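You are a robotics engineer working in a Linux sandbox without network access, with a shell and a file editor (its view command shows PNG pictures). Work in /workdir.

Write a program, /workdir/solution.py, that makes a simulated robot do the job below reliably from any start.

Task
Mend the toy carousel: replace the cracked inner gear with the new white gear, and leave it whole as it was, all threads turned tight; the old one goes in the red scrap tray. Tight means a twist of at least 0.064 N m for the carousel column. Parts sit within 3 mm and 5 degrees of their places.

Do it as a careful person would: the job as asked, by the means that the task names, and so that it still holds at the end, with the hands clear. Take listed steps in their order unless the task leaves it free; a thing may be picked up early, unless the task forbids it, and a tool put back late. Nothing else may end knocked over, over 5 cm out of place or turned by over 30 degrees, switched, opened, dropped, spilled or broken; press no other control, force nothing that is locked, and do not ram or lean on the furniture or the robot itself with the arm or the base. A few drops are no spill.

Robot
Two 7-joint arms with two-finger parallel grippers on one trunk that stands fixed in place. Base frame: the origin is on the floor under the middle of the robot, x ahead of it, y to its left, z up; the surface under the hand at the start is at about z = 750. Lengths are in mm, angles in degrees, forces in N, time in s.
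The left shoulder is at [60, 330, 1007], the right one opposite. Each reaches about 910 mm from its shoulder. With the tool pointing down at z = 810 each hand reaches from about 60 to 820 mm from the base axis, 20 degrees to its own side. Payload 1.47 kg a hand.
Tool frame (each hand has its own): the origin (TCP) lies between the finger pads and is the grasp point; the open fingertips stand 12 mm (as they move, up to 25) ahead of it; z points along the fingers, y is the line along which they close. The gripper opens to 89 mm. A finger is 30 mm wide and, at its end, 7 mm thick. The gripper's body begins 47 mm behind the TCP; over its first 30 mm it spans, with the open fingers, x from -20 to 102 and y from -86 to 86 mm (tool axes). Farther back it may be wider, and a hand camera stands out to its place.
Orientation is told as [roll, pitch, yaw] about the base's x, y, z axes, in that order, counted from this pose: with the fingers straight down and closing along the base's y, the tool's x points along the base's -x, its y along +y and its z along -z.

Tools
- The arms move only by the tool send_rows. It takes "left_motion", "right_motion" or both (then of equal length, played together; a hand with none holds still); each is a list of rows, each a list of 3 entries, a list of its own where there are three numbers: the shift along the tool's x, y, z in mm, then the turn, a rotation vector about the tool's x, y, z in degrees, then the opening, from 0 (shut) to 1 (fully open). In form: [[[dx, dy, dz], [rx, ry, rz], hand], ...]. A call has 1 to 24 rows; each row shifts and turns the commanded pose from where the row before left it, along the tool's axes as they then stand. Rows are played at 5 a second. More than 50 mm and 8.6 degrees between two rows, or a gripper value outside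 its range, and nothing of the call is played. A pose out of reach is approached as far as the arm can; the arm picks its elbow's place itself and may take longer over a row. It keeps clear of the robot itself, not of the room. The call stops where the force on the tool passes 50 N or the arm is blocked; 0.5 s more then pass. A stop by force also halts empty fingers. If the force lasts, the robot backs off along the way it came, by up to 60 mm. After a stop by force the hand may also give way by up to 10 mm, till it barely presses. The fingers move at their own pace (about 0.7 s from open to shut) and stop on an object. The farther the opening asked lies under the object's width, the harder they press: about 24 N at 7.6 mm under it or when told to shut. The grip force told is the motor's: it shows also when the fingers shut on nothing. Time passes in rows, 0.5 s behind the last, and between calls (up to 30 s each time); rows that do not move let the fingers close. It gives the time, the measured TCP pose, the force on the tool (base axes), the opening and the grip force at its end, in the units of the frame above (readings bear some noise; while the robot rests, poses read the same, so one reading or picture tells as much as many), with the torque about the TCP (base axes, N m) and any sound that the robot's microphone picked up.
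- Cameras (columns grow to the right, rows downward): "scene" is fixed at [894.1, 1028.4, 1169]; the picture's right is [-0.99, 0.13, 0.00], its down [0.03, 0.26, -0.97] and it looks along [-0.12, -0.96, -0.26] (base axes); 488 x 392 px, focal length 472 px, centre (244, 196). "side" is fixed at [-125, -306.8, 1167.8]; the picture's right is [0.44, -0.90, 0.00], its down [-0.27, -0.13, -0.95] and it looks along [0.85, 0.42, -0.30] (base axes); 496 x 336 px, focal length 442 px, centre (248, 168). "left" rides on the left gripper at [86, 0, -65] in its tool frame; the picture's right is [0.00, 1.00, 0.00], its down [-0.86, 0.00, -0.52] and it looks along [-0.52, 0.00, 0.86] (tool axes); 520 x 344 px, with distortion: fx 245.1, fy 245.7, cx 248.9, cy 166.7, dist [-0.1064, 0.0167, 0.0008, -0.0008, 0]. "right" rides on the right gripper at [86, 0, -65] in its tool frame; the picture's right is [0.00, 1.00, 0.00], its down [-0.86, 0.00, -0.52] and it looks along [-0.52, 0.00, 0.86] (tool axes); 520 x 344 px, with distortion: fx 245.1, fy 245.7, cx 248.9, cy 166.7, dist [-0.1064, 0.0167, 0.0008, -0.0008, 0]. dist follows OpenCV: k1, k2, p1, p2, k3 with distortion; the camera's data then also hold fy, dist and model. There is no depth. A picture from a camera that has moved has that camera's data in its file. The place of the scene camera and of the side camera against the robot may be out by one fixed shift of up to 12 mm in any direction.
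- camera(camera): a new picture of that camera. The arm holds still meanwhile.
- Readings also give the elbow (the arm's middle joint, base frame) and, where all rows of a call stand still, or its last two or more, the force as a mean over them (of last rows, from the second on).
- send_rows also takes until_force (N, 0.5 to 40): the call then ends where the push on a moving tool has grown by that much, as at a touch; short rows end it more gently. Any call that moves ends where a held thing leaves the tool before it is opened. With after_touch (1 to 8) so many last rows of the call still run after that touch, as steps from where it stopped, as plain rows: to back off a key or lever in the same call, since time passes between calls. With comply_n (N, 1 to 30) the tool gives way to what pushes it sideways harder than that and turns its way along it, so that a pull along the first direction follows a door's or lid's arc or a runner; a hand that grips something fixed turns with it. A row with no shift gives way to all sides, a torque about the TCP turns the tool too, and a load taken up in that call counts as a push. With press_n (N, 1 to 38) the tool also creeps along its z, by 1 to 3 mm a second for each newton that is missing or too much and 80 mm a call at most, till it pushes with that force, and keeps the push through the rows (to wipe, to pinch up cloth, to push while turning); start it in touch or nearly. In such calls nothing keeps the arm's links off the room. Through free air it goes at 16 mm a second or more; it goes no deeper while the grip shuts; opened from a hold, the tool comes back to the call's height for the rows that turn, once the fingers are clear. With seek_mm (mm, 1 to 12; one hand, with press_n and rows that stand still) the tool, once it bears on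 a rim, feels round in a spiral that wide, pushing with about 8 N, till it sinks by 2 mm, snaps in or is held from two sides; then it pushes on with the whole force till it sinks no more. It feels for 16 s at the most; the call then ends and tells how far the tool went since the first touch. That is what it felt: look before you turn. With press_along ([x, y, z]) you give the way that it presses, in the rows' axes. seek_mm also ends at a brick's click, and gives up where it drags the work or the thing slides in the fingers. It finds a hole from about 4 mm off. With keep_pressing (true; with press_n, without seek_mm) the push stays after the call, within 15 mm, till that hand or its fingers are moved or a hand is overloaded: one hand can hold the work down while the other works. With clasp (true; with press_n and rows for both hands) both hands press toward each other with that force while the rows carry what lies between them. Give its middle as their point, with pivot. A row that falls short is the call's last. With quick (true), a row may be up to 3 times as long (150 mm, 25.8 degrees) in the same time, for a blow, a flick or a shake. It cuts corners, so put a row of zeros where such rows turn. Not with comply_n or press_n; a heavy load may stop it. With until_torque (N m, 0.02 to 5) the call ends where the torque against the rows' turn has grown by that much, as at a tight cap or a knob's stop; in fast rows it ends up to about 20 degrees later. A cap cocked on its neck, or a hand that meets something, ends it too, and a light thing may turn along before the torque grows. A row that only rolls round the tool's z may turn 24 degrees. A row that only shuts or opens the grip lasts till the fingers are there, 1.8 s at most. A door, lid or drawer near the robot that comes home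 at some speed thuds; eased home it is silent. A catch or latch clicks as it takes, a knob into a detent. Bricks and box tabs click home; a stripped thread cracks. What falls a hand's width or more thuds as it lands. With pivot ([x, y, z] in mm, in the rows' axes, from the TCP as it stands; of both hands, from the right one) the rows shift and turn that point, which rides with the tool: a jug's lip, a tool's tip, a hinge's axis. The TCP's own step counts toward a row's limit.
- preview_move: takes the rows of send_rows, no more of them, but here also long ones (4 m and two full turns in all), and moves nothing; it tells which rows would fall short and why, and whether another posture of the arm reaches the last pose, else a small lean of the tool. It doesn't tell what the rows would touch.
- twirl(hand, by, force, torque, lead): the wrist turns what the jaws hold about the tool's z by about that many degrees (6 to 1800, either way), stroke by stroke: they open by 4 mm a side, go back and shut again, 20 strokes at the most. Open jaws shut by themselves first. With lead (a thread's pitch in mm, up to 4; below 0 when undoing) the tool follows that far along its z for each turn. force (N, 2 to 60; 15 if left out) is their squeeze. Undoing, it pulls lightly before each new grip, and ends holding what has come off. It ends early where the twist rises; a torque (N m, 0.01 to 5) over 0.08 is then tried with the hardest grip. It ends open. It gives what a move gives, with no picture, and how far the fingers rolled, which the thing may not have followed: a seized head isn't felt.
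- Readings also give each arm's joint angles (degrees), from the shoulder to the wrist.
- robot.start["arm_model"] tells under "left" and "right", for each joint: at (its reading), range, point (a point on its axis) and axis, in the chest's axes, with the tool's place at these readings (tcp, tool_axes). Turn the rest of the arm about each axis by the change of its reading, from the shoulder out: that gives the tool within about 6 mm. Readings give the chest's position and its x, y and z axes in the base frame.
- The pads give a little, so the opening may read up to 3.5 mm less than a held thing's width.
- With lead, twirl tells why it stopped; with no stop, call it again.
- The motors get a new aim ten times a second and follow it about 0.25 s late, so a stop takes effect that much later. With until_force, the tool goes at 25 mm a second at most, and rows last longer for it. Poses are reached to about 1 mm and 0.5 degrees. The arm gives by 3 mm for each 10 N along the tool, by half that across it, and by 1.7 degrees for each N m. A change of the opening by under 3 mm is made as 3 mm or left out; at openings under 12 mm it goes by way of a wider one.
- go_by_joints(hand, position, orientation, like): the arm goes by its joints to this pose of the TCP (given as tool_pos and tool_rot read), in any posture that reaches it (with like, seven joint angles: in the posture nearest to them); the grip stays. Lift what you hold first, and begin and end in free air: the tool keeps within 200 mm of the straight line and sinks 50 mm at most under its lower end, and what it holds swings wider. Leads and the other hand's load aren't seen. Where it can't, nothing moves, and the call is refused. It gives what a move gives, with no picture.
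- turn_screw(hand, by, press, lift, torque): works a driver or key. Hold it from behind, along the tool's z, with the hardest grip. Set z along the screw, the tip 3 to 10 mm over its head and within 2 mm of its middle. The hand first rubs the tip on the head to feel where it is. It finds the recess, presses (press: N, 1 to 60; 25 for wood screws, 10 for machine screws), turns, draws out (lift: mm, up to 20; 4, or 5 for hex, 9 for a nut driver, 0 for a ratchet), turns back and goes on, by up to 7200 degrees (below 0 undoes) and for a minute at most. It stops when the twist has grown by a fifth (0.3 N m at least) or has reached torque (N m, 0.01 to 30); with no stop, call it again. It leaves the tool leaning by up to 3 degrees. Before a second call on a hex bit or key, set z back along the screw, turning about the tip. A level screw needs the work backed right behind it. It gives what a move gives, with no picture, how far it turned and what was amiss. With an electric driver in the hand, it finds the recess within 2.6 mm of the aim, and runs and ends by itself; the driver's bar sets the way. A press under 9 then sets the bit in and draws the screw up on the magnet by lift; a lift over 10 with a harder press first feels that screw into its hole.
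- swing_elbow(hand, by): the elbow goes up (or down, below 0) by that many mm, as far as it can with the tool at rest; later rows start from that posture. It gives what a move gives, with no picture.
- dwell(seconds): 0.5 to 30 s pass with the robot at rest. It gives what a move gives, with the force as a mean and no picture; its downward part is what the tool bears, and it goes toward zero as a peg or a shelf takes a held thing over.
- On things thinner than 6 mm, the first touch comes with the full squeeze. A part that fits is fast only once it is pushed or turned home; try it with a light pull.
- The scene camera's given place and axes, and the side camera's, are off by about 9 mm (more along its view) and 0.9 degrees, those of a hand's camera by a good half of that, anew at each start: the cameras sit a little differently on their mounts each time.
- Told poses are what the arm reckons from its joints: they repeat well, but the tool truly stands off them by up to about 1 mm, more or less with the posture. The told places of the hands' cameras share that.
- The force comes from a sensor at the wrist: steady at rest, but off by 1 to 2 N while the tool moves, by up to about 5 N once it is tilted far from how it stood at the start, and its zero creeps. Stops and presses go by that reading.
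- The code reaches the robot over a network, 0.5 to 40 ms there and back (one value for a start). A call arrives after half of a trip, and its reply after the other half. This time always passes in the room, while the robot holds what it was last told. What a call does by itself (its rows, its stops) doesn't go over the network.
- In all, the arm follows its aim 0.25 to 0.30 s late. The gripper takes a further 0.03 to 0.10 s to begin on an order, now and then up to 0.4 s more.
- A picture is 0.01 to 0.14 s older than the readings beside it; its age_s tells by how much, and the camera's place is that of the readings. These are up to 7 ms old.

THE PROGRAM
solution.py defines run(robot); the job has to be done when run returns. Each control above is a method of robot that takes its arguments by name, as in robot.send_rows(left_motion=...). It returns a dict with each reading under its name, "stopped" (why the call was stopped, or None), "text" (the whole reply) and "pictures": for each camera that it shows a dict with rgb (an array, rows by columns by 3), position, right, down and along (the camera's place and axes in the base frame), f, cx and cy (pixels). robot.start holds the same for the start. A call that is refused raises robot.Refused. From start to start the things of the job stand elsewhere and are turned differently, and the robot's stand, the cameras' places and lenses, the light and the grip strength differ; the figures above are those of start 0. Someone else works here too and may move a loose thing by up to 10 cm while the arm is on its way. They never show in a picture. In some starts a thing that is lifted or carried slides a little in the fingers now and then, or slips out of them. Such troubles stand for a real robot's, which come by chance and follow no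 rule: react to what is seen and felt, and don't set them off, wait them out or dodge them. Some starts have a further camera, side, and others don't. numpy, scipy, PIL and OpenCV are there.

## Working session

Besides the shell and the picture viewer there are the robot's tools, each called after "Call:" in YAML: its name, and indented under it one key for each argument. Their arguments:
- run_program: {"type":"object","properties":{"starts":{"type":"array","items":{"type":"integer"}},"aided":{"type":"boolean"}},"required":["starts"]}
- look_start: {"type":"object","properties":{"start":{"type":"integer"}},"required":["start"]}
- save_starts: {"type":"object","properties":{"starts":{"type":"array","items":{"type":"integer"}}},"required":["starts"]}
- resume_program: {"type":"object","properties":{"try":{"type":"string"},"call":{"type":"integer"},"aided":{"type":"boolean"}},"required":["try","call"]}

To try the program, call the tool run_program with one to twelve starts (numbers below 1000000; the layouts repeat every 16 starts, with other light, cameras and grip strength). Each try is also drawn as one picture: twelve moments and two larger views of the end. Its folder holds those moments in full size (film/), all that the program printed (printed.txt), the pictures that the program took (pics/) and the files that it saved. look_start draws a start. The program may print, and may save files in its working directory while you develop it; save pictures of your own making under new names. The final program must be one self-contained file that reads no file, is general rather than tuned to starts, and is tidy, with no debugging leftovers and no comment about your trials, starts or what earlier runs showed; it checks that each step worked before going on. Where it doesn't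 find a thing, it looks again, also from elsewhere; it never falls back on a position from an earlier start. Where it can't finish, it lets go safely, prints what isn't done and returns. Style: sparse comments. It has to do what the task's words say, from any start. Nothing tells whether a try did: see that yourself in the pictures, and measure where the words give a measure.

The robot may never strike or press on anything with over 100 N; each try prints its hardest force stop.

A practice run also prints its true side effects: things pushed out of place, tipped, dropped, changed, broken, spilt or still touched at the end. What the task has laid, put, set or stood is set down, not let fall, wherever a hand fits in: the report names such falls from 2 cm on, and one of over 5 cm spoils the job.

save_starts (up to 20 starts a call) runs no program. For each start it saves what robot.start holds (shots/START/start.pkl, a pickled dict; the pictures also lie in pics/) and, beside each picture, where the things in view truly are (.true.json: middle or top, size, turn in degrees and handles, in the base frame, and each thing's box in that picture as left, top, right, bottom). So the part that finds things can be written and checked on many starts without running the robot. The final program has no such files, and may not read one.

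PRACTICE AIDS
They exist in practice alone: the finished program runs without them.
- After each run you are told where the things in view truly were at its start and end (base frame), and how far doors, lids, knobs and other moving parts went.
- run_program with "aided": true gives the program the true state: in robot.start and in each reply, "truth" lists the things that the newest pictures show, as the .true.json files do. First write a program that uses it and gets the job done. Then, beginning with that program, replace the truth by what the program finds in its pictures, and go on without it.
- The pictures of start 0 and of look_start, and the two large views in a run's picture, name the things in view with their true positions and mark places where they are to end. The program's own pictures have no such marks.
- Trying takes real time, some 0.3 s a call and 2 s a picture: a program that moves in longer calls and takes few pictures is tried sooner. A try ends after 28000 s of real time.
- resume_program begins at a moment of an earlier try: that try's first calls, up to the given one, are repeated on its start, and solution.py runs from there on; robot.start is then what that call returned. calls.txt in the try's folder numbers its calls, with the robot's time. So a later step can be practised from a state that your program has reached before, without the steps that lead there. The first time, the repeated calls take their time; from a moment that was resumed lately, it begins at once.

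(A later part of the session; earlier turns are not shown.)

```bash
cd /workdir; awk '/DROP fit column/{f=1} f' runs/049_start146/log.txt | grep -v "^#.*pic" | grep -v "spot " | cut -c1-170 | sed -n 16,90p
```

```text
#451 t580 l6  p[495.5 58.7 879.9] r[0.0 0.1 -171.5] F[-0.6 0.5 0.1] T[-0.070 -0.100 0.000] w88.3 f0.1  
#452 t581 l1  p[495.8 59.0 879.8] r[0.0 0.1 -171.7] F[-0.4 0.5 0.1] T[-0.070 -0.060 0.010] w88.3 f0.1  
   see column False [453.8 85.8 765.3 0.0] moved 0.0 ERR [-97.2 40.8] true [551.0, 45.0, 765.0] yaw -105.0 tilt 90
#454 t587 l7  p[495.6 59.4 1149.0] r[0.0 0.2 -171.6] F[-0.2 0.3 -0.6] T[-0.050 -0.040 0.000] w88.3 f0.1  
#455 t589 l7  p[461.1 80.8 1150.1] r[0.0 31.2 148.2] F[-0.3 0.5 0.2] T[-0.050 -0.040 -0.020] w88.3 f0.0  
#456 t590 l1  p[461.1 80.9 1150.2] r[0.1 31.1 148.4] F[-0.2 0.4 0.2] T[-0.040 -0.020 -0.020] w88.3 f0.2  
> inspect column
#458 t593 l6  p[546.8 46.1 922.1] r[0.0 -0.1 149.7] F[-0.5 0.4 0.3] T[-0.070 -0.080 0.010] w88.3 f0.2  
#459 t594 l2  p[546.5 46.4 894.9] r[0.0 -0.1 149.7] F[-0.2 0.6 0.1] T[-0.090 -0.020 0.010] w88.3 f0.2  
#460 t595 l1  p[546.5 46.4 894.9] r[0.0 -0.1 149.7] F[-0.3 0.5 0.2] T[-0.080 -0.040 0.010] w88.3 f0.1  
   see column True [509.6 55.6 764.3 0.0] moved 0.1 ERR [-41.4 10.6] true [551.0, 45.0, 765.0] yaw -105.0 tilt 90
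#462 t600 l1  p[545.6 46.1 924.1] r[0.1 0.0 149.7] F[-0.5 0.4 -0.1] T[-0.060 -0.070 0.000] w88.3 f0.0  
#463 t601 l1  p[550.2 44.3 924.6] r[0.1 0.0 149.7] F[-0.1 0.5 0.1] T[-0.080 -0.020 0.010] w88.3 f0.1  
#464 t602 l1  p[550.0 44.3 924.4] r[0.1 0.0 149.7] F[0.2 0.2 0.1] T[-0.040 0.020 0.000] w88.3 f0.0  
   see column True [509.8 55.5 764.5 0.0] moved 0.1 ERR [-41.2 10.5] true [551.0, 45.0, 765.0] yaw -105.0 tilt 90
> fetch column
> grasp column
> hover column
#466 t607 l3  p[568.4 39.3 921.0] r[0.2 0.0 164.8] F[-0.4 0.9 -0.1] T[-0.150 -0.060 0.000] w50.6 f0.1  
#467 t608 l4  p[569.8 33.1 845.9] r[-1.1 -22.9 165.6] F[-10.9 -2.4 23.7] T[0.690 -1.140 0.410] w49.3 f0.1  
PRINT the hand did not get where it was sent (out of reach); trying again
> back_off
#468 t609 l1  p[570.1 33.1 845.6] r[-1.3 -22.7 165.8] F[-10.0 -3.0 23.2] T[0.640 -1.170 0.380] w48.6 f0.1  
#469 t614 l1  p[570.1 32.3 846.0] r[0.1 -23.0 165.3] F[-10.3 -2.4 24.1] T[0.010 -0.930 0.540] w51.8 f0.0  
#470 t615 l1  p[567.2 36.6 855.2] r[1.0 -24.9 164.9] F[-4.0 -2.4 1.6] T[0.080 -0.170 0.080] w65.9 f0.0  
PRINT the hand did not get where it was sent (out of reach); trying again
> back_off
#471 t616 l1  p[567.1 36.7 855.3] r[1.0 -25.1 164.9] F[-4.2 -2.0 2.1] T[0.060 -0.240 0.080] w65.9 f0.1  
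#472 t617 l1  p[565.5 35.4 854.7] r[0.9 -25.1 165.0] F[-3.4 -1.1 0.6] T[-0.030 -0.130 0.100] w83.8 f0.1  
#473 t618 l1  p[570.1 40.0 880.7] r[0.4 -25.2 164.8] F[-0.3 0.4 0.1] T[-0.050 -0.050 0.030] w84.5 f0.1  
#474 t619 l1  p[569.4 39.4 906.1] r[-0.2 -24.6 165.0] F[-0.4 0.4 0.3] T[-0.060 -0.070 0.020] w84.5 f0.1  
> fetch column
> grasp column
> hover column
#475 t620 l4  p[568.9 40.3 920.8] r[-0.1 -0.1 164.6] F[-0.2 0.5 0.2] T[-0.080 -0.050 0.000] w50.6 f0.0  
#476 t621 l1  p[568.7 38.8 921.2] r[-0.1 0.0 164.6] F[-0.6 0.6 0.3] T[-0.110 -0.090 0.000] w50.6 f0.0  
#477 t622 l4  p[569.5 33.4 841.8] r[-0.9 -23.2 165.1] F[-6.6 -3.9 16.6] T[0.590 -1.050 0.060] w50.6 f0.1  
PRINT the hand did not get where it was sent (out of reach); trying again
> back_off
#478 t623 l1  p[569.7 33.6 841.4] r[-1.2 -23.0 165.1] F[-6.4 -3.9 16.0] T[0.550 -1.060 0.070] w50.6 f0.1  
#479 t625 l1  p[567.7 30.6 841.4] r[-1.4 -22.5 165.4] F[-5.9 -1.8 2.8] T[-0.020 -0.340 0.250] w65.9 f0.0  
#480 t626 l1  p[567.5 37.8 853.4] r[0.8 -25.0 164.8] F[-4.1 -1.7 -1.4] T[-0.060 -0.110 0.090] w67.5 f0.1  
PRINT the hand did not get where it was sent (out of reach); trying again
> back_off
#481 t626 l1  p[567.7 37.8 853.9] r[0.8 -25.0 164.8] F[-4.5 -1.5 -0.8] T[-0.060 -0.160 0.110] w67.5 f0.0  
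#482 t628 l1  p[565.4 35.5 853.6] r[0.8 -24.9 164.9] F[-4.9 -2.1 0.5] T[0.030 -0.250 0.120] w84.5 f0.0  
#483 t629 l1  p[569.6 39.7 880.4] r[0.2 -24.9 164.7] F[-0.4 0.2 0.5] T[-0.040 -0.090 0.010] w85.8 f0.2  
#484 t630 l1  p[570.0 39.4 905.7] r[-0.2 -24.8 164.8] F[-0.5 0.9 0.3] T[-0.110 -0.110 0.050] w85.8 f0.1  
> fetch column
> grasp column
> hover column
#485 t632 l4  p[570.1 39.5 921.8] r[0.0 -0.1 164.7] F[-0.5 0.7 0.1] T[-0.110 -0.090 0.010] w50.6 f0.0  
#486 t632 l1  p[570.1 39.4 922.1] r[0.0 -0.1 164.7] F[-0.5 0.6 0.2] T[-0.100 -0.070 0.010] w50.6 f0.1  
#487 t634 l4  p[570.8 36.8 840.9] r[-0.6 -23.7 165.7] F[-8.2 0.3 15.7] T[0.400 -0.820 0.490] w49.3 f0.2  
#488 t634 l1  p[571.0 36.8 840.7] r[-0.8 -23.6 165.9] F[-7.2 -0.4 15.1] T[0.370 -0.740 0.420] w49.3 f0.0  
   see column True [508.2 55.6 764.2 0.0] moved 1.6 ERR [-42.8 10.6] true [551.0, 45.0, 765.0] yaw -105.0 tilt 90
#490 t635 l1  p[568.8 39.0 841.5] r[-0.4 -24.6 164.6] F[-2.8 -1.6 14.8] T[0.440 -0.850 0.030] w50.6 f0.2  
#491 t636 l13 until_force=4 p[569.1 39.1 841.8] r[-0.8 -24.3 164.7] F[-0.8 0.7 1.8] T[0.000 -0.180 0.060] w50.6 f0.2 STOP TOUCH as was asked; the commanded pose now lies 
> give_up
> back_off
#492 t637 l1  p[569.3 38.8 841.8] r[-0.7 -24.3 164.7] F[-1.3 0.2 2.6] T[0.070 -0.250 0.050] w50.6 f0.1  
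#493 t638 l1  p[567.2 36.2 841.9] r[-0.4 -24.3 164.6] F[-5.0 -1.6 2.8] T[0.010 -0.250 0.220] w65.9 f0.0  
#494 t639 l1  p[569.1 39.1 865.9] r[0.2 -24.2 164.4] F[-1.1 0.0 0.7] T[-0.060 -0.100 0.040] w68.5 f0.1  
#495 t641 l1  p[568.3 39.9 889.7] r[0.2 -24.7 164.4] F[-0.5 0.2 0.2] T[-0.040 -0.090 0.010] w68.5 f0.0  
> stow left
#496 t642 l4  p[533.7 60.7 1038.6] r[0.1 -24.4 165.0] F[-0.7 0.5 -0.8] T[-0.060 -0.060 0.030] w68.5 f0.0  
#497 t645 l12  p[319.6 481.6 1119.2] r[0.1 -0.3 -149.9] F[-0.3 0.6 0.2] T[-0.090 -0.050 0.000] w88.3 f0.0  
PRINT Stopped: the fingers met something on their way to the column.
PRINT Not done: fit the column; fit the canopy
```

```bash
cd /workdir; cat src/b_parts.py
```

```text
# ---------------------------------------------------------------- the parts

@dataclass(frozen=True)
class Ring:
    """A painted upright tube; a part's shape is a few of these."""
    paint: str
    outer: float
    low: float
    high: float
    inner: float = 0.0
    x: float = 0.0
    y: float = 0.0


@dataclass(frozen=True)
class Part:
    name: str
    shape: tuple
    seat: float = 0.0    # its foot over the table when built in
    entry: float = 0.0   # its foot over the table where it first meets the spindle, pin or peg
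    grip: float = 0.0    # the TCP over its foot
    width: float = 0.0   # between the fingers
    topple: float = 0.0  # its lean when it has fallen over

    @property
    def radius(self):
        return max(ring.outer for ring in self.shape)

    @property
    def height(self):
        return max(ring.high for ring in self.shape)

    def middle(self, pose):
        return placed(np.array([0, 0, self.height / 2]), pose)

    def fallen(self, xy, level):
        """The poses in which it may lie with its middle over this place."""
        slant = np.sin(np.radians(self.topple))
        return [np.r_[xy[:2] - self.height / 2 * slant * heading(way), level + self.shape[0].outer * slant,
                      0, self.topple * heading(way + 90)] for way in range(0, 360, 12) if self.topple]


def gear(name, paint):
    shape = (Ring(paint, 19.4, 0, 6), Ring(paint, 6.8, 6, 24.5, 1.9), Ring("bore", 1.9, 6, 24.5))
    return Part(name, shape, seat=20, entry=42, grip=33.5, width=14)


PIN_RADIUS = 35.7
BASE = Part("base", (Ring("green", 70, 0, 28, 60.5), Ring("green", 65, 28, 35, 60.5),
                     Ring("grey", 60.5, 0, 20), Ring("plain", 4, 20, 96), Ring("plain", 3, 96, 108)))
MOTOR = Ring("tan", 5.5, 20, 27, x=29.3, y=-24.3)
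OLD_GEAR = gear("cracked gear", "tan")
NEW_GEAR = gear("white gear", "white")
WHEEL = Part("drive wheel", (Ring("blue", 8, 0, 12), Ring("blue", 28.7, 12, 18.2),
                             Ring("blue", 11, 18.2, 54, 4), Ring("bore", 4, 18.2, 54)),
             seat=20, entry=109, grip=57.5, width=21.5, topple=30)
COVER = Part("cover", (Ring("green", 69.8, 0, 28.5, 12), Ring("gold", 21, 28.5, 43, 12),
                       Ring("plain", 12, 0, 43)),
             seat=28, entry=108, grip=54.4, width=42)
PLATFORM = Part("platform", (Ring("yellow", 76, 0, 5), Ring("gold", 16, 5, 21.5, 4.2),
                             Ring("bore", 4.2, 5, 21.5)),
                seat=74, entry=108, grip=31.3, width=32)
COLUMN = Part("column", (Ring("gold", 15, 0, 14), Ring("teal", 15, 14, 62), Ring("gold", 15, 62, 70),
                         Ring("gold", 6, 70, 76), Ring("gold", 3.5, 76, 84)),
              seat=96, entry=108, grip=68, width=30, topple=90)
CANOPY = Part("canopy", (Ring("plain", 80, 0, 11), Ring("plain", 55, 11, 28), Ring("plain", 12, 28, 65)),
              seat=158, entry=181, grip=69, width=22.8)
HORSE_RADIUS, HORSE_HEIGHT = 58.0, 63.0
ROOF_RIM, ROOF_SLOPE = 10.5, 0.42


def lifted(part, by, x=0.0):
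    return tuple(Ring(r.paint, r.outer, r.low + by, r.high + by, r.inner, r.x + x, r.y) for r in part.shape)


def first_hit(shape, eye, rays):
    """The distance along each unit ray to the shape, and the paint that it meets."""
    depth, paint = np.full(len(rays), np.inf), np.full(len(rays), "", object)
    flat = (rays[:, :2] ** 2).sum(1) + 1e-12
    for ring in shape:
        start = eye[:2] - (ring.x, ring.y)
        middle = -(rays[:, :2] @ start) / flat
        miss = start @ start - flat * middle ** 2
        outer, inner = (np.sqrt(np.maximum(r * r - miss, 0) / flat) for r in (ring.outer, ring.inner))
        ends = np.sort(np.subtract([ring.low, ring.high], eye[2]) / (rays[:, 2:] + 1e-12))
        enter = np.maximum(ends[:, 0], middle - outer)
        enter = np.where(abs(enter - middle) < inner, middle + inner, enter)
        hit = (enter < np.minimum(ends[:, 1], middle + outer)) & (enter < depth)
        depth[hit], paint[hit] = enter[hit], ring.paint
    return depth, paint


@dataclass
class Outline:
    """Points on the visible edges of a part, in its own frame, with the paint on either side."""
    points: np.ndarray
    across: np.ndarray
    ahead: np.ndarray
    behind: np.ndarray

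    def only(self, keep):
        return Outline(self.points[keep], self.across[keep], self.ahead[keep], self.behind[keep])


def outline_of(shape, eye):
    points, along = [], []
    rims = {(ring.x, ring.y, r, z) for ring in shape for r in (ring.inner, ring.outer)
            for z in (ring.low, ring.high) if r}
    for x, y, r, z in sorted(rims):
        angles = np.linspace(0, 360, int(np.clip(3 * r, 16, 90)), endpoint=False)
        points.append(circle(r, z, angles) + (x, y, 0))
        along.append(circle(1, 0, angles + 90))
    for ring in shape:
        away = eye[:2] - (ring.x, ring.y)
        if norm(away) > ring.outer:
            sides = bearing(away) + np.degrees(np.arccos(ring.outer / norm(away))) * np.array([-1, 1])
            for z in np.arange(ring.low + 2, ring.high - 1, max(2.5, 1.2 * norm(eye) / norm(away))):
                points.append(circle(ring.outer, z, sides) + (ring.x, ring.y, 0))
                along.append(np.array([[0, 0, 1.0]] * 2))
    points, along = np.vstack(points), np.vstack(along)
    distance = norm(points - eye)
    rays = (points - eye) / distance[:, None]
    across = np.cross(rays, along)
    across /= norm(across)[:, None]
    (depth_a, ahead), (depth_b, behind) = (first_hit(shape, eye, rays + side * across) for side in (0.002, -0.002))
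    _, far_ahead = first_hit(shape, eye, rays + 0.008 * across)
    _, far_behind = first_hit(shape, eye, rays - 0.008 * across)
    keep = (ahead != behind) & (np.maximum(depth_a, depth_b) > distance - 2.5)
    keep &= (ahead == far_ahead) & (behind == far_behind) & (ahead != "plain") & (behind != "plain")
    return Outline(points, across, ahead, behind).only(keep)


def canopy_outline(eye):
    """The seams between the stripes and the rim; a red stripe begins at yaw 0."""
    points, along, ahead, behind = [], [], [], []
    for k in range(12):
        stripe, before = ("red", "white") if k % 2 == 0 else ("white", "red")
        for r in np.linspace(26, 75, 9):
            points.append(circle(r, ROOF_RIM + (80 - r) * ROOF_SLOPE, 30.0 * k))
            along.append(circle(1, -ROOF_SLOPE, 30.0 * k))
            ahead.append(before)
            behind.append(stripe)
        for angle in 30.0 * k + np.linspace(5, 25, 4):
            points.append(circle(80, ROOF_RIM, angle))
            along.append(circle(1, 0, angle + 90))
            ahead.append("")
            behind.append(stripe)
    points = np.array(points)
    across = np.cross(points - eye, along)
    outline = Outline(points, across / norm(across)[:, None], np.array(ahead, object), np.array(behind, object))
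    outward = ((eye - points)[:, :2] * points[:, :2]).sum(1) / norm(points[:, :2])
    rise = eye[2] - points[:, 2]
    return outline.only((rise > -0.6 * outward) & ((outline.ahead != "") | (outward < 0.05 * rise)))
```

```bash
cd /workdir; cat src/*.py > solution.py; python -c "import solution"; python -m pyflakes solution.py 2>&1 | head; wc solution.py
```

```text
python3.13: No module named pyflakes
 1692  9373 79144 solution.py
```

Call:
run_program:
  starts: [147,148,149,150,151,152,153,154,155,156,157,158]

```text
start 147: the program ran to its end; ended at 632 s after 510 calls; force stops 0; side effects: none; picture: runs/050_start147/film.png
truly, at the start (base frame, mm): carousel base middle [665.0, 94.0, 804.0], turned -154.0 degrees; white gear middle [824.0, 240.0, 766.0], turned -150.0 degrees; carousel cover middle [665.0, 94.0, 799.0], turned -154.0 degrees; horse platform middle [665.0, 94.0, 855.0], turned -154.0 degrees; striped canopy middle [665.0, 94.0, 941.0], turned -154.0 degrees; carousel column middle [665.0, 94.0, 888.0], turned -154.0 degrees; scrap tray top [500.0, -36.0, 754.0], turned -141.0 degrees; red scrap tray middle [500.0, -36.0, 759.0], turned -141.0 degrees
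truly, at the end (base frame, mm): carousel base middle [666.0, 93.0, 804.0], turned -149.0 degrees; white gear middle [635.0, 74.0, 782.0], turned -90.0 degrees; carousel cover middle [666.0, 93.0, 799.0], turned -149.0 degrees; horse platform middle [667.0, 93.0, 855.0], turned -170.0 degrees; striped canopy middle [666.0, 93.0, 941.0], turned -154.0 degrees; cracked inner gear middle [499.0, -35.0, 766.0], turned 139.0 degrees; scrap tray top [500.0, -36.0, 754.0], turned -141.0 degrees
truly, parts that move: drive stick turns from 0 (shut) to 25 (open) degrees: -0 at the start, -0 to -0 on the way, -0 at the end; rear wheels turns from 0 (shut) to 360 (open) degrees: 0 at the start, 0 to 0 on the way, 0 at the end; front wheels turns from 0 (shut) to 360 (open) degrees: 0 at the start, 0 to 0 on the way, 0 at the end

start 148: the program ran to its end; ended at 698 s after 530 calls; force stops 0; side effects: none; picture: runs/050_start148/film.png
truly, at the start (base frame, mm): carousel base middle [642.0, -142.0, 804.0], turned -139.0 degrees; white gear middle [819.0, 165.0, 766.0], turned -159.0 degrees; carousel cover middle [642.0, -142.0, 799.0], turned -139.0 degrees; horse platform middle [642.0, -142.0, 855.0], turned -139.0 degrees; striped canopy middle [642.0, -142.0, 941.0], turned -139.0 degrees; carousel column middle [642.0, -142.0, 888.0], turned -139.0 degrees; scrap tray top [485.0, -232.0, 754.0], turned -125.0 degrees; red scrap tray middle [485.0, -232.0, 759.0], turned -125.0 degrees
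truly, at the end (base frame, mm): carousel base middle [642.0, -142.0, 804.0], turned -140.0 degrees; white gear middle [615.0, -165.0, 782.0], turned -141.0 degrees; carousel cover middle [643.0, -142.0, 799.0], turned -140.0 degrees; horse platform middle [643.0, -141.0, 855.0], turned -139.0 degrees; striped canopy middle [643.0, -142.0, 941.0], turned -140.0 degrees; carousel column middle [642.0, -142.0, 889.0], turned 47.0 degrees; cracked inner gear middle [484.0, -231.0, 766.0], turned -167.0 degrees; scrap tray top [485.0, -232.0, 754.0], turned -125.0 degrees
truly, parts that move: rear wheels turns from 0 (shut) to 360 (open) degrees: 0 at the start, 0 to 0 on the way, 0 at the end; drive stick turns from 0 (shut) to 25 (open) degrees: -0 at the start, -0 to -0 on the way, -0 at the end; front wheels turns from 0 (shut) to 360 (open) degrees: 0 at the start, 0 to 0 on the way, 0 at the end; light button slides from 0 (shut) to 3 (open) mm: -0 at the start, -0 to -0 on the way, -0 at the end; pink box lid turns from 0 (shut) to 115 (open) degrees: -0 at the start, -0 to -0 on the way, -0 at the end

start 149: the program ran to its end; ended at 670 s after 514 calls; force stops 0; side effects: none; picture: runs/050_start149/film.png
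truly, at the start (base frame, mm): carousel base middle [647.0, 126.0, 804.0], turned -132.0 degrees; white gear middle [759.0, 356.0, 766.0], turned -75.0 degrees; carousel cover middle [647.0, 126.0, 799.0], turned -132.0 degrees; horse platform middle [647.0, 126.0, 855.0], turned -132.0 degrees; striped canopy middle [647.0, 126.0, 941.0], turned -132.0 degrees; carousel column middle [647.0, 126.0, 888.0], turned -132.0 degrees; scrap tray top [697.0, -118.0, 754.0], turned -51.0 degrees
truly, at the end (base frame, mm): carousel base middle [647.0, 127.0, 804.0], turned -138.0 degrees; white gear middle [620.0, 103.0, 782.0], turned 58.0 degrees; carousel cover middle [648.0, 127.0, 799.0], turned -138.0 degrees; horse platform middle [647.0, 127.0, 855.0], turned -136.0 degrees; striped canopy middle [647.0, 128.0, 941.0], turned -131.0 degrees; carousel column middle [647.0, 127.0, 889.0], turned 49.0 degrees; cracked inner gear middle [693.0, -116.0, 766.0], turned 134.0 degrees; scrap tray top [697.0, -118.0, 754.0], turned -51.0 degrees
truly, parts that move: drive stick turns from 0 (shut) to 25 (open) degrees: -0 at the start, -0 to -0 on the way, -0 at the end; rear wheels turns from 0 (shut) to 360 (open) degrees: 0 at the start, 0 to 0 on the way, 0 at the end

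start 150: the program ran to its end; ended at 710 s after 556 calls; force stops 0; side effects: none; picture: runs/050_start150/film.png
truly, at the start (base frame, mm): carousel base middle [631.0, -63.0, 804.0], turned -92.0 degrees; white gear middle [821.0, 85.0, 766.0], turned -148.0 degrees; carousel cover middle [631.0, -63.0, 799.0], turned -92.0 degrees; horse platform middle [631.0, -63.0, 855.0], turned -92.0 degrees; striped canopy middle [631.0, -63.0, 941.0], turned -92.0 degrees; carousel column middle [631.0, -63.0, 888.0], turned -92.0 degrees; scrap tray top [568.0, -263.0, 754.0], turned -139.0 degrees; red scrap tray middle [568.0, -263.0, 759.0], turned -139.0 degrees
truly, at the end (base frame, mm): carousel base middle [630.0, -62.0, 804.0], turned -97.0 degrees; white gear middle [626.0, -98.0, 782.0], turned -71.0 degrees; blue drive wheel middle [631.0, -62.0, 797.0], turned -95.0 degrees; carousel cover middle [631.0, -62.0, 799.0], turned -97.0 degrees; horse platform middle [631.0, -62.0, 855.0], turned -96.0 degrees; striped canopy middle [631.0, -62.0, 941.0], turned -92.0 degrees; carousel column middle [630.0, -62.0, 889.0], turned 37.0 degrees; cracked inner gear middle [568.0, -262.0, 766.0], turned -172.0 degrees; scrap tray top [568.0, -263.0, 754.0], turned -139.0 degrees
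truly, parts that move: drive stick turns from 0 (shut) to 25 (open) degrees: -0 at the start, -0 to -0 on the way, -0 at the end; rear wheels turns from 0 (shut) to 360 (open) degrees: 0 at the start, 0 to 0 on the way, 0 at the end; front wheels turns from 0 (shut) to 360 (open) degrees: 0 at the start, 0 to 0 on the way, 0 at the end; pink box lid turns from 0 (shut) to 115 (open) degrees: -0 at the start, -0 to -0 on the way, -0 at the end

start 151: the program ran to its end; ended at 601 s after 487 calls; force stops 0; side effects: none; picture: runs/050_start151/film.png
truly, at the start (base frame, mm): carousel base middle [676.0, 140.0, 804.0], turned -107.0 degrees; white gear middle [773.0, 334.0, 766.0], turned -83.0 degrees; carousel cover middle [676.0, 140.0, 799.0], turned -107.0 degrees; horse platform middle [676.0, 140.0, 855.0], turned -107.0 degrees; striped canopy middle [676.0, 140.0, 941.0], turned -107.0 degrees; carousel column middle [676.0, 140.0, 888.0], turned -107.0 degrees; scrap tray top [683.0, -107.0, 754.0], turned -93.0 degrees
truly, at the end (base frame, mm): carousel base middle [677.0, 138.0, 804.0], turned -105.0 degrees; white gear middle [667.0, 104.0, 782.0], turned -97.0 degrees; carousel cover middle [677.0, 138.0, 799.0], turned -105.0 degrees; horse platform middle [677.0, 138.0, 855.0], turned -105.0 degrees; striped canopy middle [677.0, 138.0, 941.0], turned -107.0 degrees; carousel column middle [677.0, 138.0, 889.0], turned 168.0 degrees; cracked inner gear middle [682.0, -107.0, 766.0], turned -36.0 degrees; scrap tray top [683.0, -107.0, 754.0], turned -93.0 degrees
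truly, parts that move: rear wheels turns from 0 (shut) to 360 (open) degrees: 0 at the start, 0 to 0 on the way, 0 at the end; front wheels turns from 0 (shut) to 360 (open) degrees: 0 at the start, 0 to 0 on the way, 0 at the end; drive stick turns from 0 (shut) to 25 (open) degrees: -0 at the start, -0 to -0 on the way, -0 at the end

start 152: the program ran to its end; ended at 639 s after 515 calls; force stops 0; side effects: none; picture: runs/050_start152/film.png
truly, at the start (base frame, mm): carousel base middle [679.0, 58.0, 804.0], turned 164.0 degrees; white gear middle [921.0, 201.0, 766.0], turned -135.0 degrees; carousel cover middle [679.0, 58.0, 799.0], turned 164.0 degrees; horse platform middle [679.0, 58.0, 855.0], turned 164.0 degrees; striped canopy middle [679.0, 58.0, 941.0], turned 164.0 degrees; carousel column middle [679.0, 58.0, 888.0], turned 164.0 degrees; scrap tray top [541.0, -152.0, 754.0], turned -108.0 degrees; red scrap tray middle [541.0, -152.0, 759.0], turned -108.0 degrees
truly, at the end (base frame, mm): carousel base middle [677.0, 56.0, 804.0], turned 164.0 degrees; white gear middle [643.0, 66.0, 782.0], turned -141.0 degrees; carousel cover middle [677.0, 56.0, 799.0], turned 163.0 degrees; horse platform middle [678.0, 56.0, 855.0], turned 164.0 degrees; striped canopy middle [677.0, 56.0, 941.0], turned 164.0 degrees; carousel column middle [677.0, 56.0, 888.0], turned -107.0 degrees; cracked inner gear middle [540.0, -151.0, 766.0], turned 135.0 degrees; scrap tray top [541.0, -152.0, 754.0], turned -108.0 degrees
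truly, parts that move: drive stick turns from 0 (shut) to 25 (open) degrees: -0 at the start, -0 to -0 on the way, -0 at the end; rear wheels turns from 0 (shut) to 360 (open) degrees: 0 at the start, 0 to 0 on the way, 0 at the end; front wheels turns from 0 (shut) to 360 (open) degrees: 0 at the start, 0 to 0 on the way, 0 at the end

start 153: the program ran to its end; ended at 694 s after 549 calls; force stops 0; side effects: none; picture: runs/050_start153/film.png
truly, at the start (base frame, mm): carousel base middle [649.0, 51.0, 804.0], turned -128.0 degrees; white gear middle [797.0, 170.0, 766.0], turned -107.0 degrees; carousel cover middle [649.0, 51.0, 799.0], turned -128.0 degrees; horse platform middle [649.0, 51.0, 855.0], turned -128.0 degrees; striped canopy middle [649.0, 51.0, 941.0], turned -128.0 degrees; carousel column middle [649.0, 51.0, 888.0], turned -128.0 degrees; scrap tray top [426.0, -102.0, 754.0], turned -166.0 degrees; red scrap tray middle [426.0, -102.0, 759.0], turned -166.0 degrees
truly, at the end (base frame, mm): carousel base middle [649.0, 48.0, 804.0], turned -127.0 degrees; white gear middle [627.0, 19.0, 782.0], turned 47.0 degrees; carousel cover middle [648.0, 49.0, 799.0], turned -127.0 degrees; horse platform middle [648.0, 49.0, 855.0], turned -128.0 degrees; striped canopy middle [649.0, 49.0, 941.0], turned -128.0 degrees; carousel column middle [649.0, 48.0, 889.0], turned 14.0 degrees; cracked inner gear middle [425.0, -103.0, 766.0], turned 130.0 degrees; scrap tray top [426.0, -102.0, 754.0], turned -166.0 degrees
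truly, parts that move: drive stick turns from 0 (shut) to 25 (open) degrees: -0 at the start, -0 to -0 on the way, -0 at the end; rear wheels turns from 0 (shut) to 360 (open) degrees: 0 at the start, 0 to 0 on the way, 0 at the end; front wheels turns from 0 (shut) to 360 (open) degrees: 0 at the start, 0 to 0 on the way, 0 at the end

start 154: the program ran to its end; ended at 721 s after 545 calls; force stops 0; side effects: none; picture: runs/050_start154/film.png
truly, at the start (base frame, mm): carousel base middle [674.0, -14.0, 804.0], turned -121.0 degrees; white gear middle [862.0, 73.0, 766.0], turned -125.0 degrees; carousel cover middle [674.0, -14.0, 799.0], turned -121.0 degrees; horse platform middle [674.0, -14.0, 855.0], turned -121.0 degrees; striped canopy middle [674.0, -14.0, 941.0], turned -121.0 degrees; carousel column middle [674.0, -14.0, 888.0], turned -121.0 degrees; scrap tray top [595.0, -237.0, 754.0], turned -145.0 degrees; red scrap tray middle [595.0, -237.0, 759.0], turned -145.0 degrees
truly, at the end (base frame, mm): carousel base middle [676.0, -12.0, 804.0], turned -120.0 degrees; white gear middle [658.0, -44.0, 782.0], turned -153.0 degrees; carousel cover middle [676.0, -11.0, 799.0], turned -118.0 degrees; horse platform middle [677.0, -12.0, 855.0], turned -120.0 degrees; striped canopy middle [677.0, -12.0, 941.0], turned -122.0 degrees; carousel column middle [676.0, -12.0, 889.0], turned 24.0 degrees; cracked inner gear middle [594.0, -237.0, 766.0], turned -170.0 degrees; scrap tray top [595.0, -237.0, 754.0], turned -145.0 degrees
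truly, parts that move: drive stick turns from 0 (shut) to 25 (open) degrees: -0 at the start, -0 to -0 on the way, -0 at the end; rear wheels turns from 0 (shut) to 360 (open) degrees: 0 at the start, 0 to 0 on the way, 0 at the end; front wheels turns from 0 (shut) to 360 (open) degrees: 0 at the start, 0 to 0 on the way, 0 at the end; blue pencil case lid turns from 0 (shut) to 115 (open) degrees: -0 at the start, -0 to -0 on the way, -0 at the end

start 155: the program ran to its end; ended at 643 s after 510 calls; force stops 0; side effects: none; picture: runs/050_start155/film.png
truly, at the start (base frame, mm): carousel base middle [574.0, 15.0, 804.0], turned 179.0 degrees; white gear middle [833.0, 119.0, 766.0], turned -132.0 degrees; carousel cover middle [574.0, 15.0, 799.0], turned 179.0 degrees; horse platform middle [574.0, 15.0, 855.0], turned 179.0 degrees; striped canopy middle [574.0, 15.0, 941.0], turned 179.0 degrees; carousel column middle [574.0, 15.0, 888.0], turned 179.0 degrees; scrap tray top [473.0, -240.0, 754.0], turned -131.0 degrees; red scrap tray middle [473.0, -240.0, 759.0], turned -131.0 degrees
truly, at the end (base frame, mm): carousel base middle [575.0, 13.0, 804.0], turned 178.0 degrees; white gear middle [538.0, 14.0, 782.0], turned -116.0 degrees; carousel cover middle [574.0, 12.0, 799.0], turned -179.0 degrees; horse platform middle [575.0, 13.0, 855.0], turned 177.0 degrees; striped canopy middle [574.0, 13.0, 941.0], turned 179.0 degrees; carousel column middle [575.0, 13.0, 888.0], turned 17.0 degrees; cracked inner gear middle [472.0, -241.0, 766.0], turned 126.0 degrees; scrap tray top [473.0, -240.0, 754.0], turned -131.0 degrees
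truly, parts that move: drive stick turns from 0 (shut) to 25 (open) degrees: -0 at the start, -0 to -0 on the way, -0 at the end; front wheels turns from 0 (shut) to 360 (open) degrees: 0 at the start, 0 to 0 on the way, 0 at the end; rear wheels turns from 0 (shut) to 360 (open) degrees: 0 at the start, 0 to 0 on the way, 0 at the end

start 156: the program ran to its end; ended at 633 s after 535 calls; force stops 0; side effects: none; picture: runs/050_start156/film.png
truly, at the start (base frame, mm): carousel base middle [302.0, 600.0, 804.0], turned -87.0 degrees; white gear middle [380.0, 822.0, 766.0], turned -70.0 degrees; carousel cover middle [302.0, 600.0, 799.0], turned -87.0 degrees; horse platform middle [302.0, 600.0, 855.0], turned -87.0 degrees; striped canopy middle [302.0, 600.0, 941.0], turned -87.0 degrees; carousel column middle [302.0, 600.0, 888.0], turned -87.0 degrees; scrap tray top [420.0, 342.0, 754.0], turned -110.0 degrees
truly, at the end (base frame, mm): carousel base middle [304.0, 599.0, 804.0], turned -88.0 degrees; white gear middle [305.0, 563.0, 782.0], turned 22.0 degrees; carousel cover middle [303.0, 600.0, 799.0], turned -90.0 degrees; horse platform middle [304.0, 600.0, 855.0], turned -76.0 degrees; striped canopy middle [304.0, 599.0, 941.0], turned -87.0 degrees; carousel column middle [304.0, 599.0, 889.0], turned 104.0 degrees; cracked inner gear middle [419.0, 341.0, 766.0], turned -178.0 degrees; scrap tray top [420.0, 342.0, 754.0], turned -110.0 degrees; red scrap tray middle [420.0, 342.0, 759.0], turned -110.0 degrees
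truly, parts that move: drive stick turns from 0 (shut) to 25 (open) degrees: -0 at the start, -0 to -0 on the way, -0 at the end; rear wheels turns from 0 (shut) to 360 (open) degrees: 0 at the start, 0 to 0 on the way, 0 at the end; front wheels turns from 0 (shut) to 360 (open) degrees: 0 at the start, 0 to 0 on the way, 0 at the end; light button slides from 0 (shut) to 3 (open) mm: -0 at the start, -0 to -0 on the way, -0 at the end
the drive wheel slipped out of the fingers; trying again
the platform slipped out of the fingers; trying again

start 157: the program ran to its end; ended at 612 s after 493 calls; force stops 0; side effects: none; picture: runs/050_start157/film.png
truly, at the start (base frame, mm): carousel base middle [417.0, 387.0, 804.0], turned -143.0 degrees; white gear middle [477.0, 621.0, 766.0], turned -115.0 degrees; carousel cover middle [417.0, 387.0, 799.0], turned -143.0 degrees; horse platform middle [417.0, 387.0, 855.0], turned -143.0 degrees; striped canopy middle [417.0, 387.0, 941.0], turned -143.0 degrees; carousel column middle [417.0, 387.0, 888.0], turned -143.0 degrees; scrap tray top [534.0, 119.0, 754.0], turned -92.0 degrees; red scrap tray middle [534.0, 119.0, 759.0], turned -92.0 degrees; blue spares dish middle [477.0, 621.0, 759.0], turned -115.0 degrees
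truly, at the end (base frame, mm): carousel base middle [419.0, 389.0, 804.0], turned -141.0 degrees; white gear middle [390.0, 366.0, 782.0], turned -68.0 degrees; carousel cover middle [419.0, 389.0, 799.0], turned -140.0 degrees; horse platform middle [419.0, 389.0, 855.0], turned -141.0 degrees; striped canopy middle [419.0, 389.0, 941.0], turned -142.0 degrees; carousel column middle [419.0, 389.0, 889.0], turned 89.0 degrees; cracked inner gear middle [534.0, 119.0, 766.0], turned 156.0 degrees; scrap tray top [534.0, 119.0, 754.0], turned -92.0 degrees; blue spares dish middle [477.0, 621.0, 759.0], turned -115.0 degrees
truly, parts that move: drive stick turns from 0 (shut) to 25 (open) degrees: -0 at the start, -0 to -0 on the way, -0 at the end; rear wheels turns from 0 (shut) to 360 (open) degrees: 0 at the start, 0 to 0 on the way, 0 at the end; front wheels turns from 0 (shut) to 360 (open) degrees: 0 at the start, 0 to 0 on the way, 0 at the end

start 158: the program ran to its end; ended at 599 s after 495 calls; force stops 0; side effects: none; picture: runs/050_start158/film.png
truly, at the start (base frame, mm): carousel base middle [628.0, 159.0, 804.0], turned -170.0 degrees; white gear middle [863.0, 265.0, 766.0], turned -157.0 degrees; carousel cover middle [628.0, 159.0, 799.0], turned -170.0 degrees; horse platform middle [628.0, 159.0, 855.0], turned -170.0 degrees; striped canopy middle [628.0, 159.0, 941.0], turned -170.0 degrees; carousel column middle [628.0, 159.0, 888.0], turned -170.0 degrees; scrap tray top [559.0, -46.0, 754.0], turned -107.0 degrees; red scrap tray middle [559.0, -46.0, 759.0], turned -107.0 degrees
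truly, at the end (base frame, mm): carousel base middle [627.0, 160.0, 804.0], turned -173.0 degrees; white gear middle [591.0, 156.0, 782.0], turned -80.0 degrees; carousel cover middle [627.0, 160.0, 799.0], turned -173.0 degrees; horse platform middle [627.0, 160.0, 855.0], turned -173.0 degrees; striped canopy middle [627.0, 160.0, 941.0], turned -170.0 degrees; carousel column middle [627.0, 160.0, 889.0], turned 13.0 degrees; cracked inner gear middle [558.0, -46.0, 766.0], turned 143.0 degrees; scrap tray top [559.0, -46.0, 754.0], turned -107.0 degrees
truly, parts that move: drive stick turns from 0 (shut) to 25 (open) degrees: -0 at the start, -0 to -0 on the way, -0 at the end; front wheels turns from 0 (shut) to 360 (open) degrees: 0 at the start, 0 to 0 on the way, 0 at the end; rear wheels turns from 0 (shut) to 360 (open) degrees: 0 at the start, 0 to 0 on the way, 0 at the end
```

View /workdir/runs/050_start147/film.png

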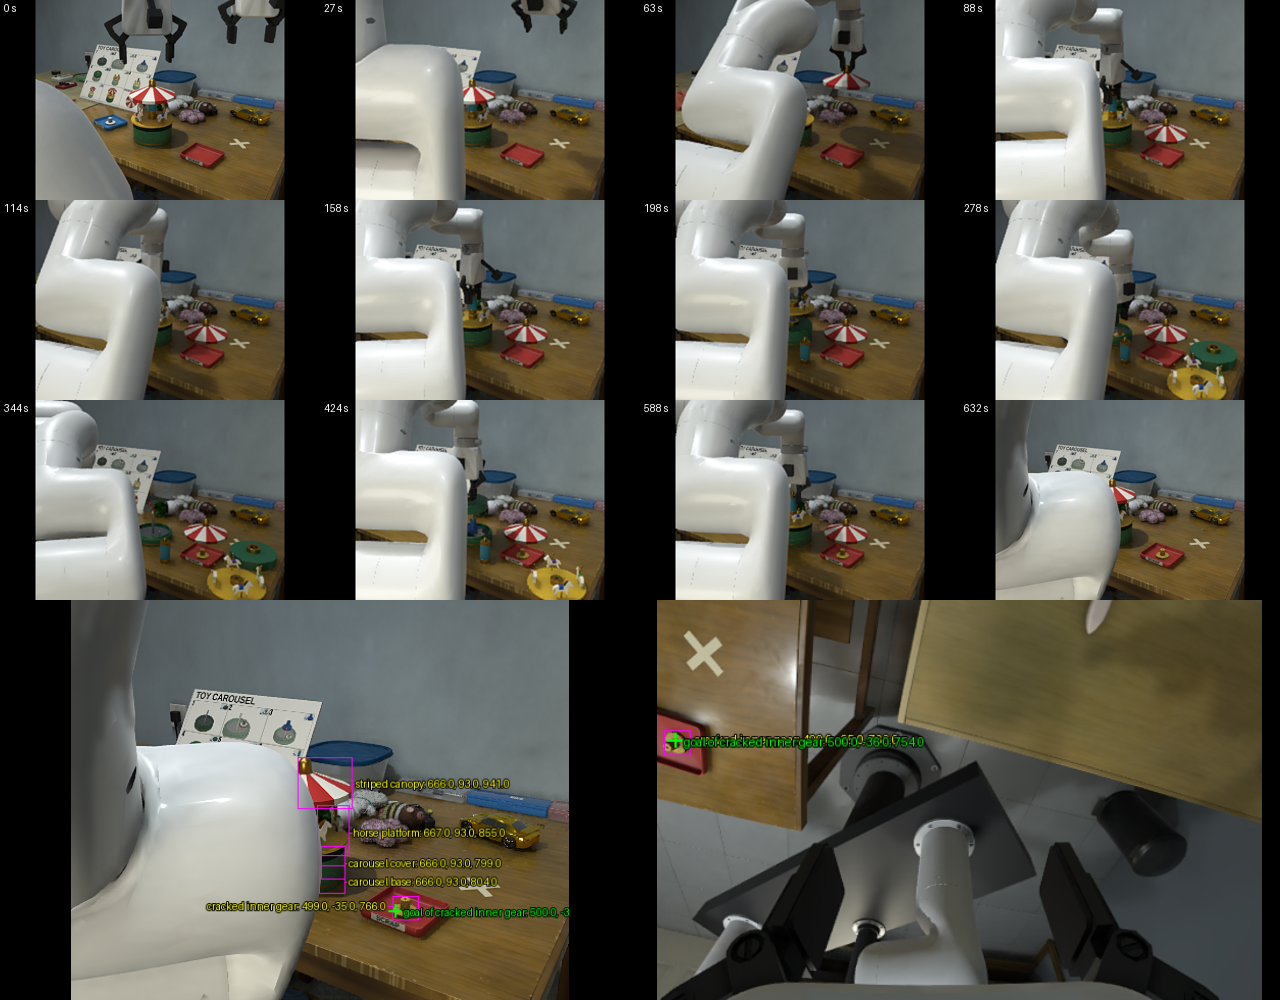

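View /workdir/runs/050_start156/film.png

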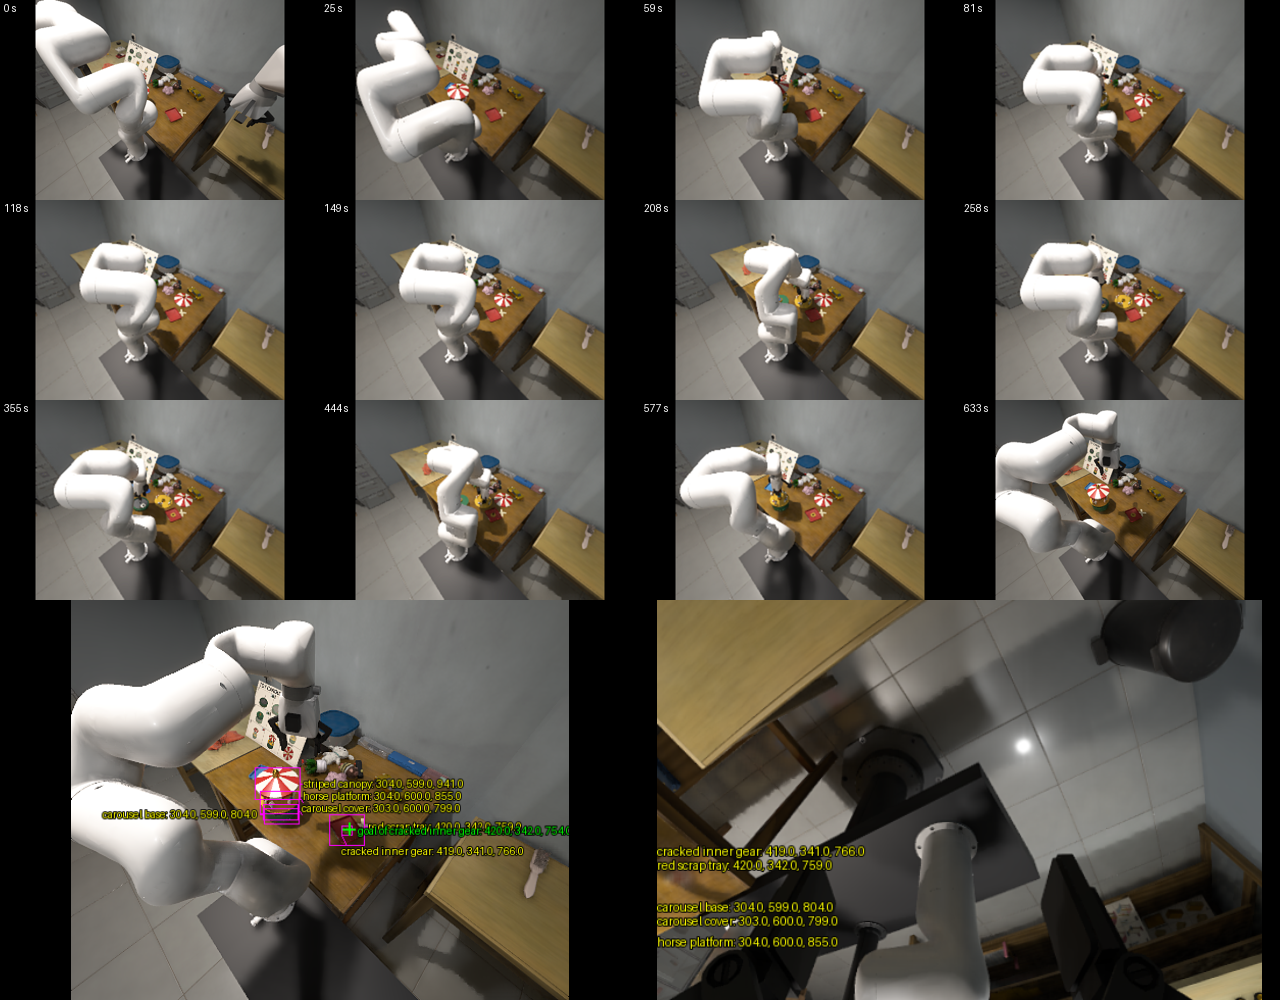

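```bash
cd /workdir; cp solution.py dev/final_050.py; ls runs/050_start156; head -c 1500 runs/050_start156/calls.txt; echo; tail -5 runs/050_start156/calls.txt
```

```text
calls.txt
film
film.png
pics
printed.txt
solution.py
1 2.7 s send_rows
2 7.5 s send_rows
3 8.2 s send_rows
4 13.6 s send_rows
5 15.0 s send_rows
6 16.7 s send_rows
7 17.4 s send_rows
8 17.4 s camera
9 18.8 s send_rows
10 19.5 s send_rows
11 19.5 s camera
12 21.6 s send_rows
13 22.3 s send_rows
14 22.3 s camera
15 25.0 s send_rows
16 25.8 s send_rows
17 25.8 s camera
18 30.1 s send_rows
19 30.9 s send_rows
20 30.9 s camera
21 31.8 s send_rows
22 33.3 s send_rows
23 35.0 s send_rows
24 35.8 s send_rows
25 35.8 s camera
26 39.4 s send_rows
27 40.2 s send_rows
28 40.2 s camera
29 41.9 s send_rows
30 42.6 s send_rows
31 43.4 s send_rows
32 43.4 s camera
33 46.6 s send_rows
34 47.4 s send_rows
35 48.1 s send_rows
36 48.1 s camera
37 49.4 s send_rows
38 51.9 s send_rows
39 52.7 s send_rows
40 52.7 s camera
41 53.6 s send_rows
42 54.3 s send_rows
43 55.1 s send_rows
44 56.2 s send_rows
45 57.4 s send_rows
46 59.1 s send_rows
47 62.3 s send_rows
48 64.4 s send_rows
49 65.2 s send_rows
50 65.2 s camera
51 68.8 s send_rows
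52 69.8 s send_rows
53 70.7 s send_rows
54 71.4 s send_rows
55 72.2 s send_rows
56 72.2 s camera
57 73.5 s send_rows
58 76.0 s send_rows
59 76.8 s send_rows
60 76.8 s camera
61 77.8 s send_rows
62 80.3 s send_rows
63 81.1 s send_rows
64 81.1 s camera
65 82.4 s send_rows
66 83.3 s send_rows
67 84.5 s send_rows
68 85.2 s send_rows
69 85.2 s camera
70 86.3 s send_rows
71 88.9 s send_rows
72 90.0 s send_rows
73 92.7 s send_rows
74 93.5 s send_rows
75 93.5 s camera
76 94.4 s send_rows
77 95.1 s send_rows
78 95.9 s send_rows

531 628.9 s send_rows
532 629.6 s send_rows
533 629.6 s camera
534 630.7 s send_rows
535 633.0 s send_rows
```

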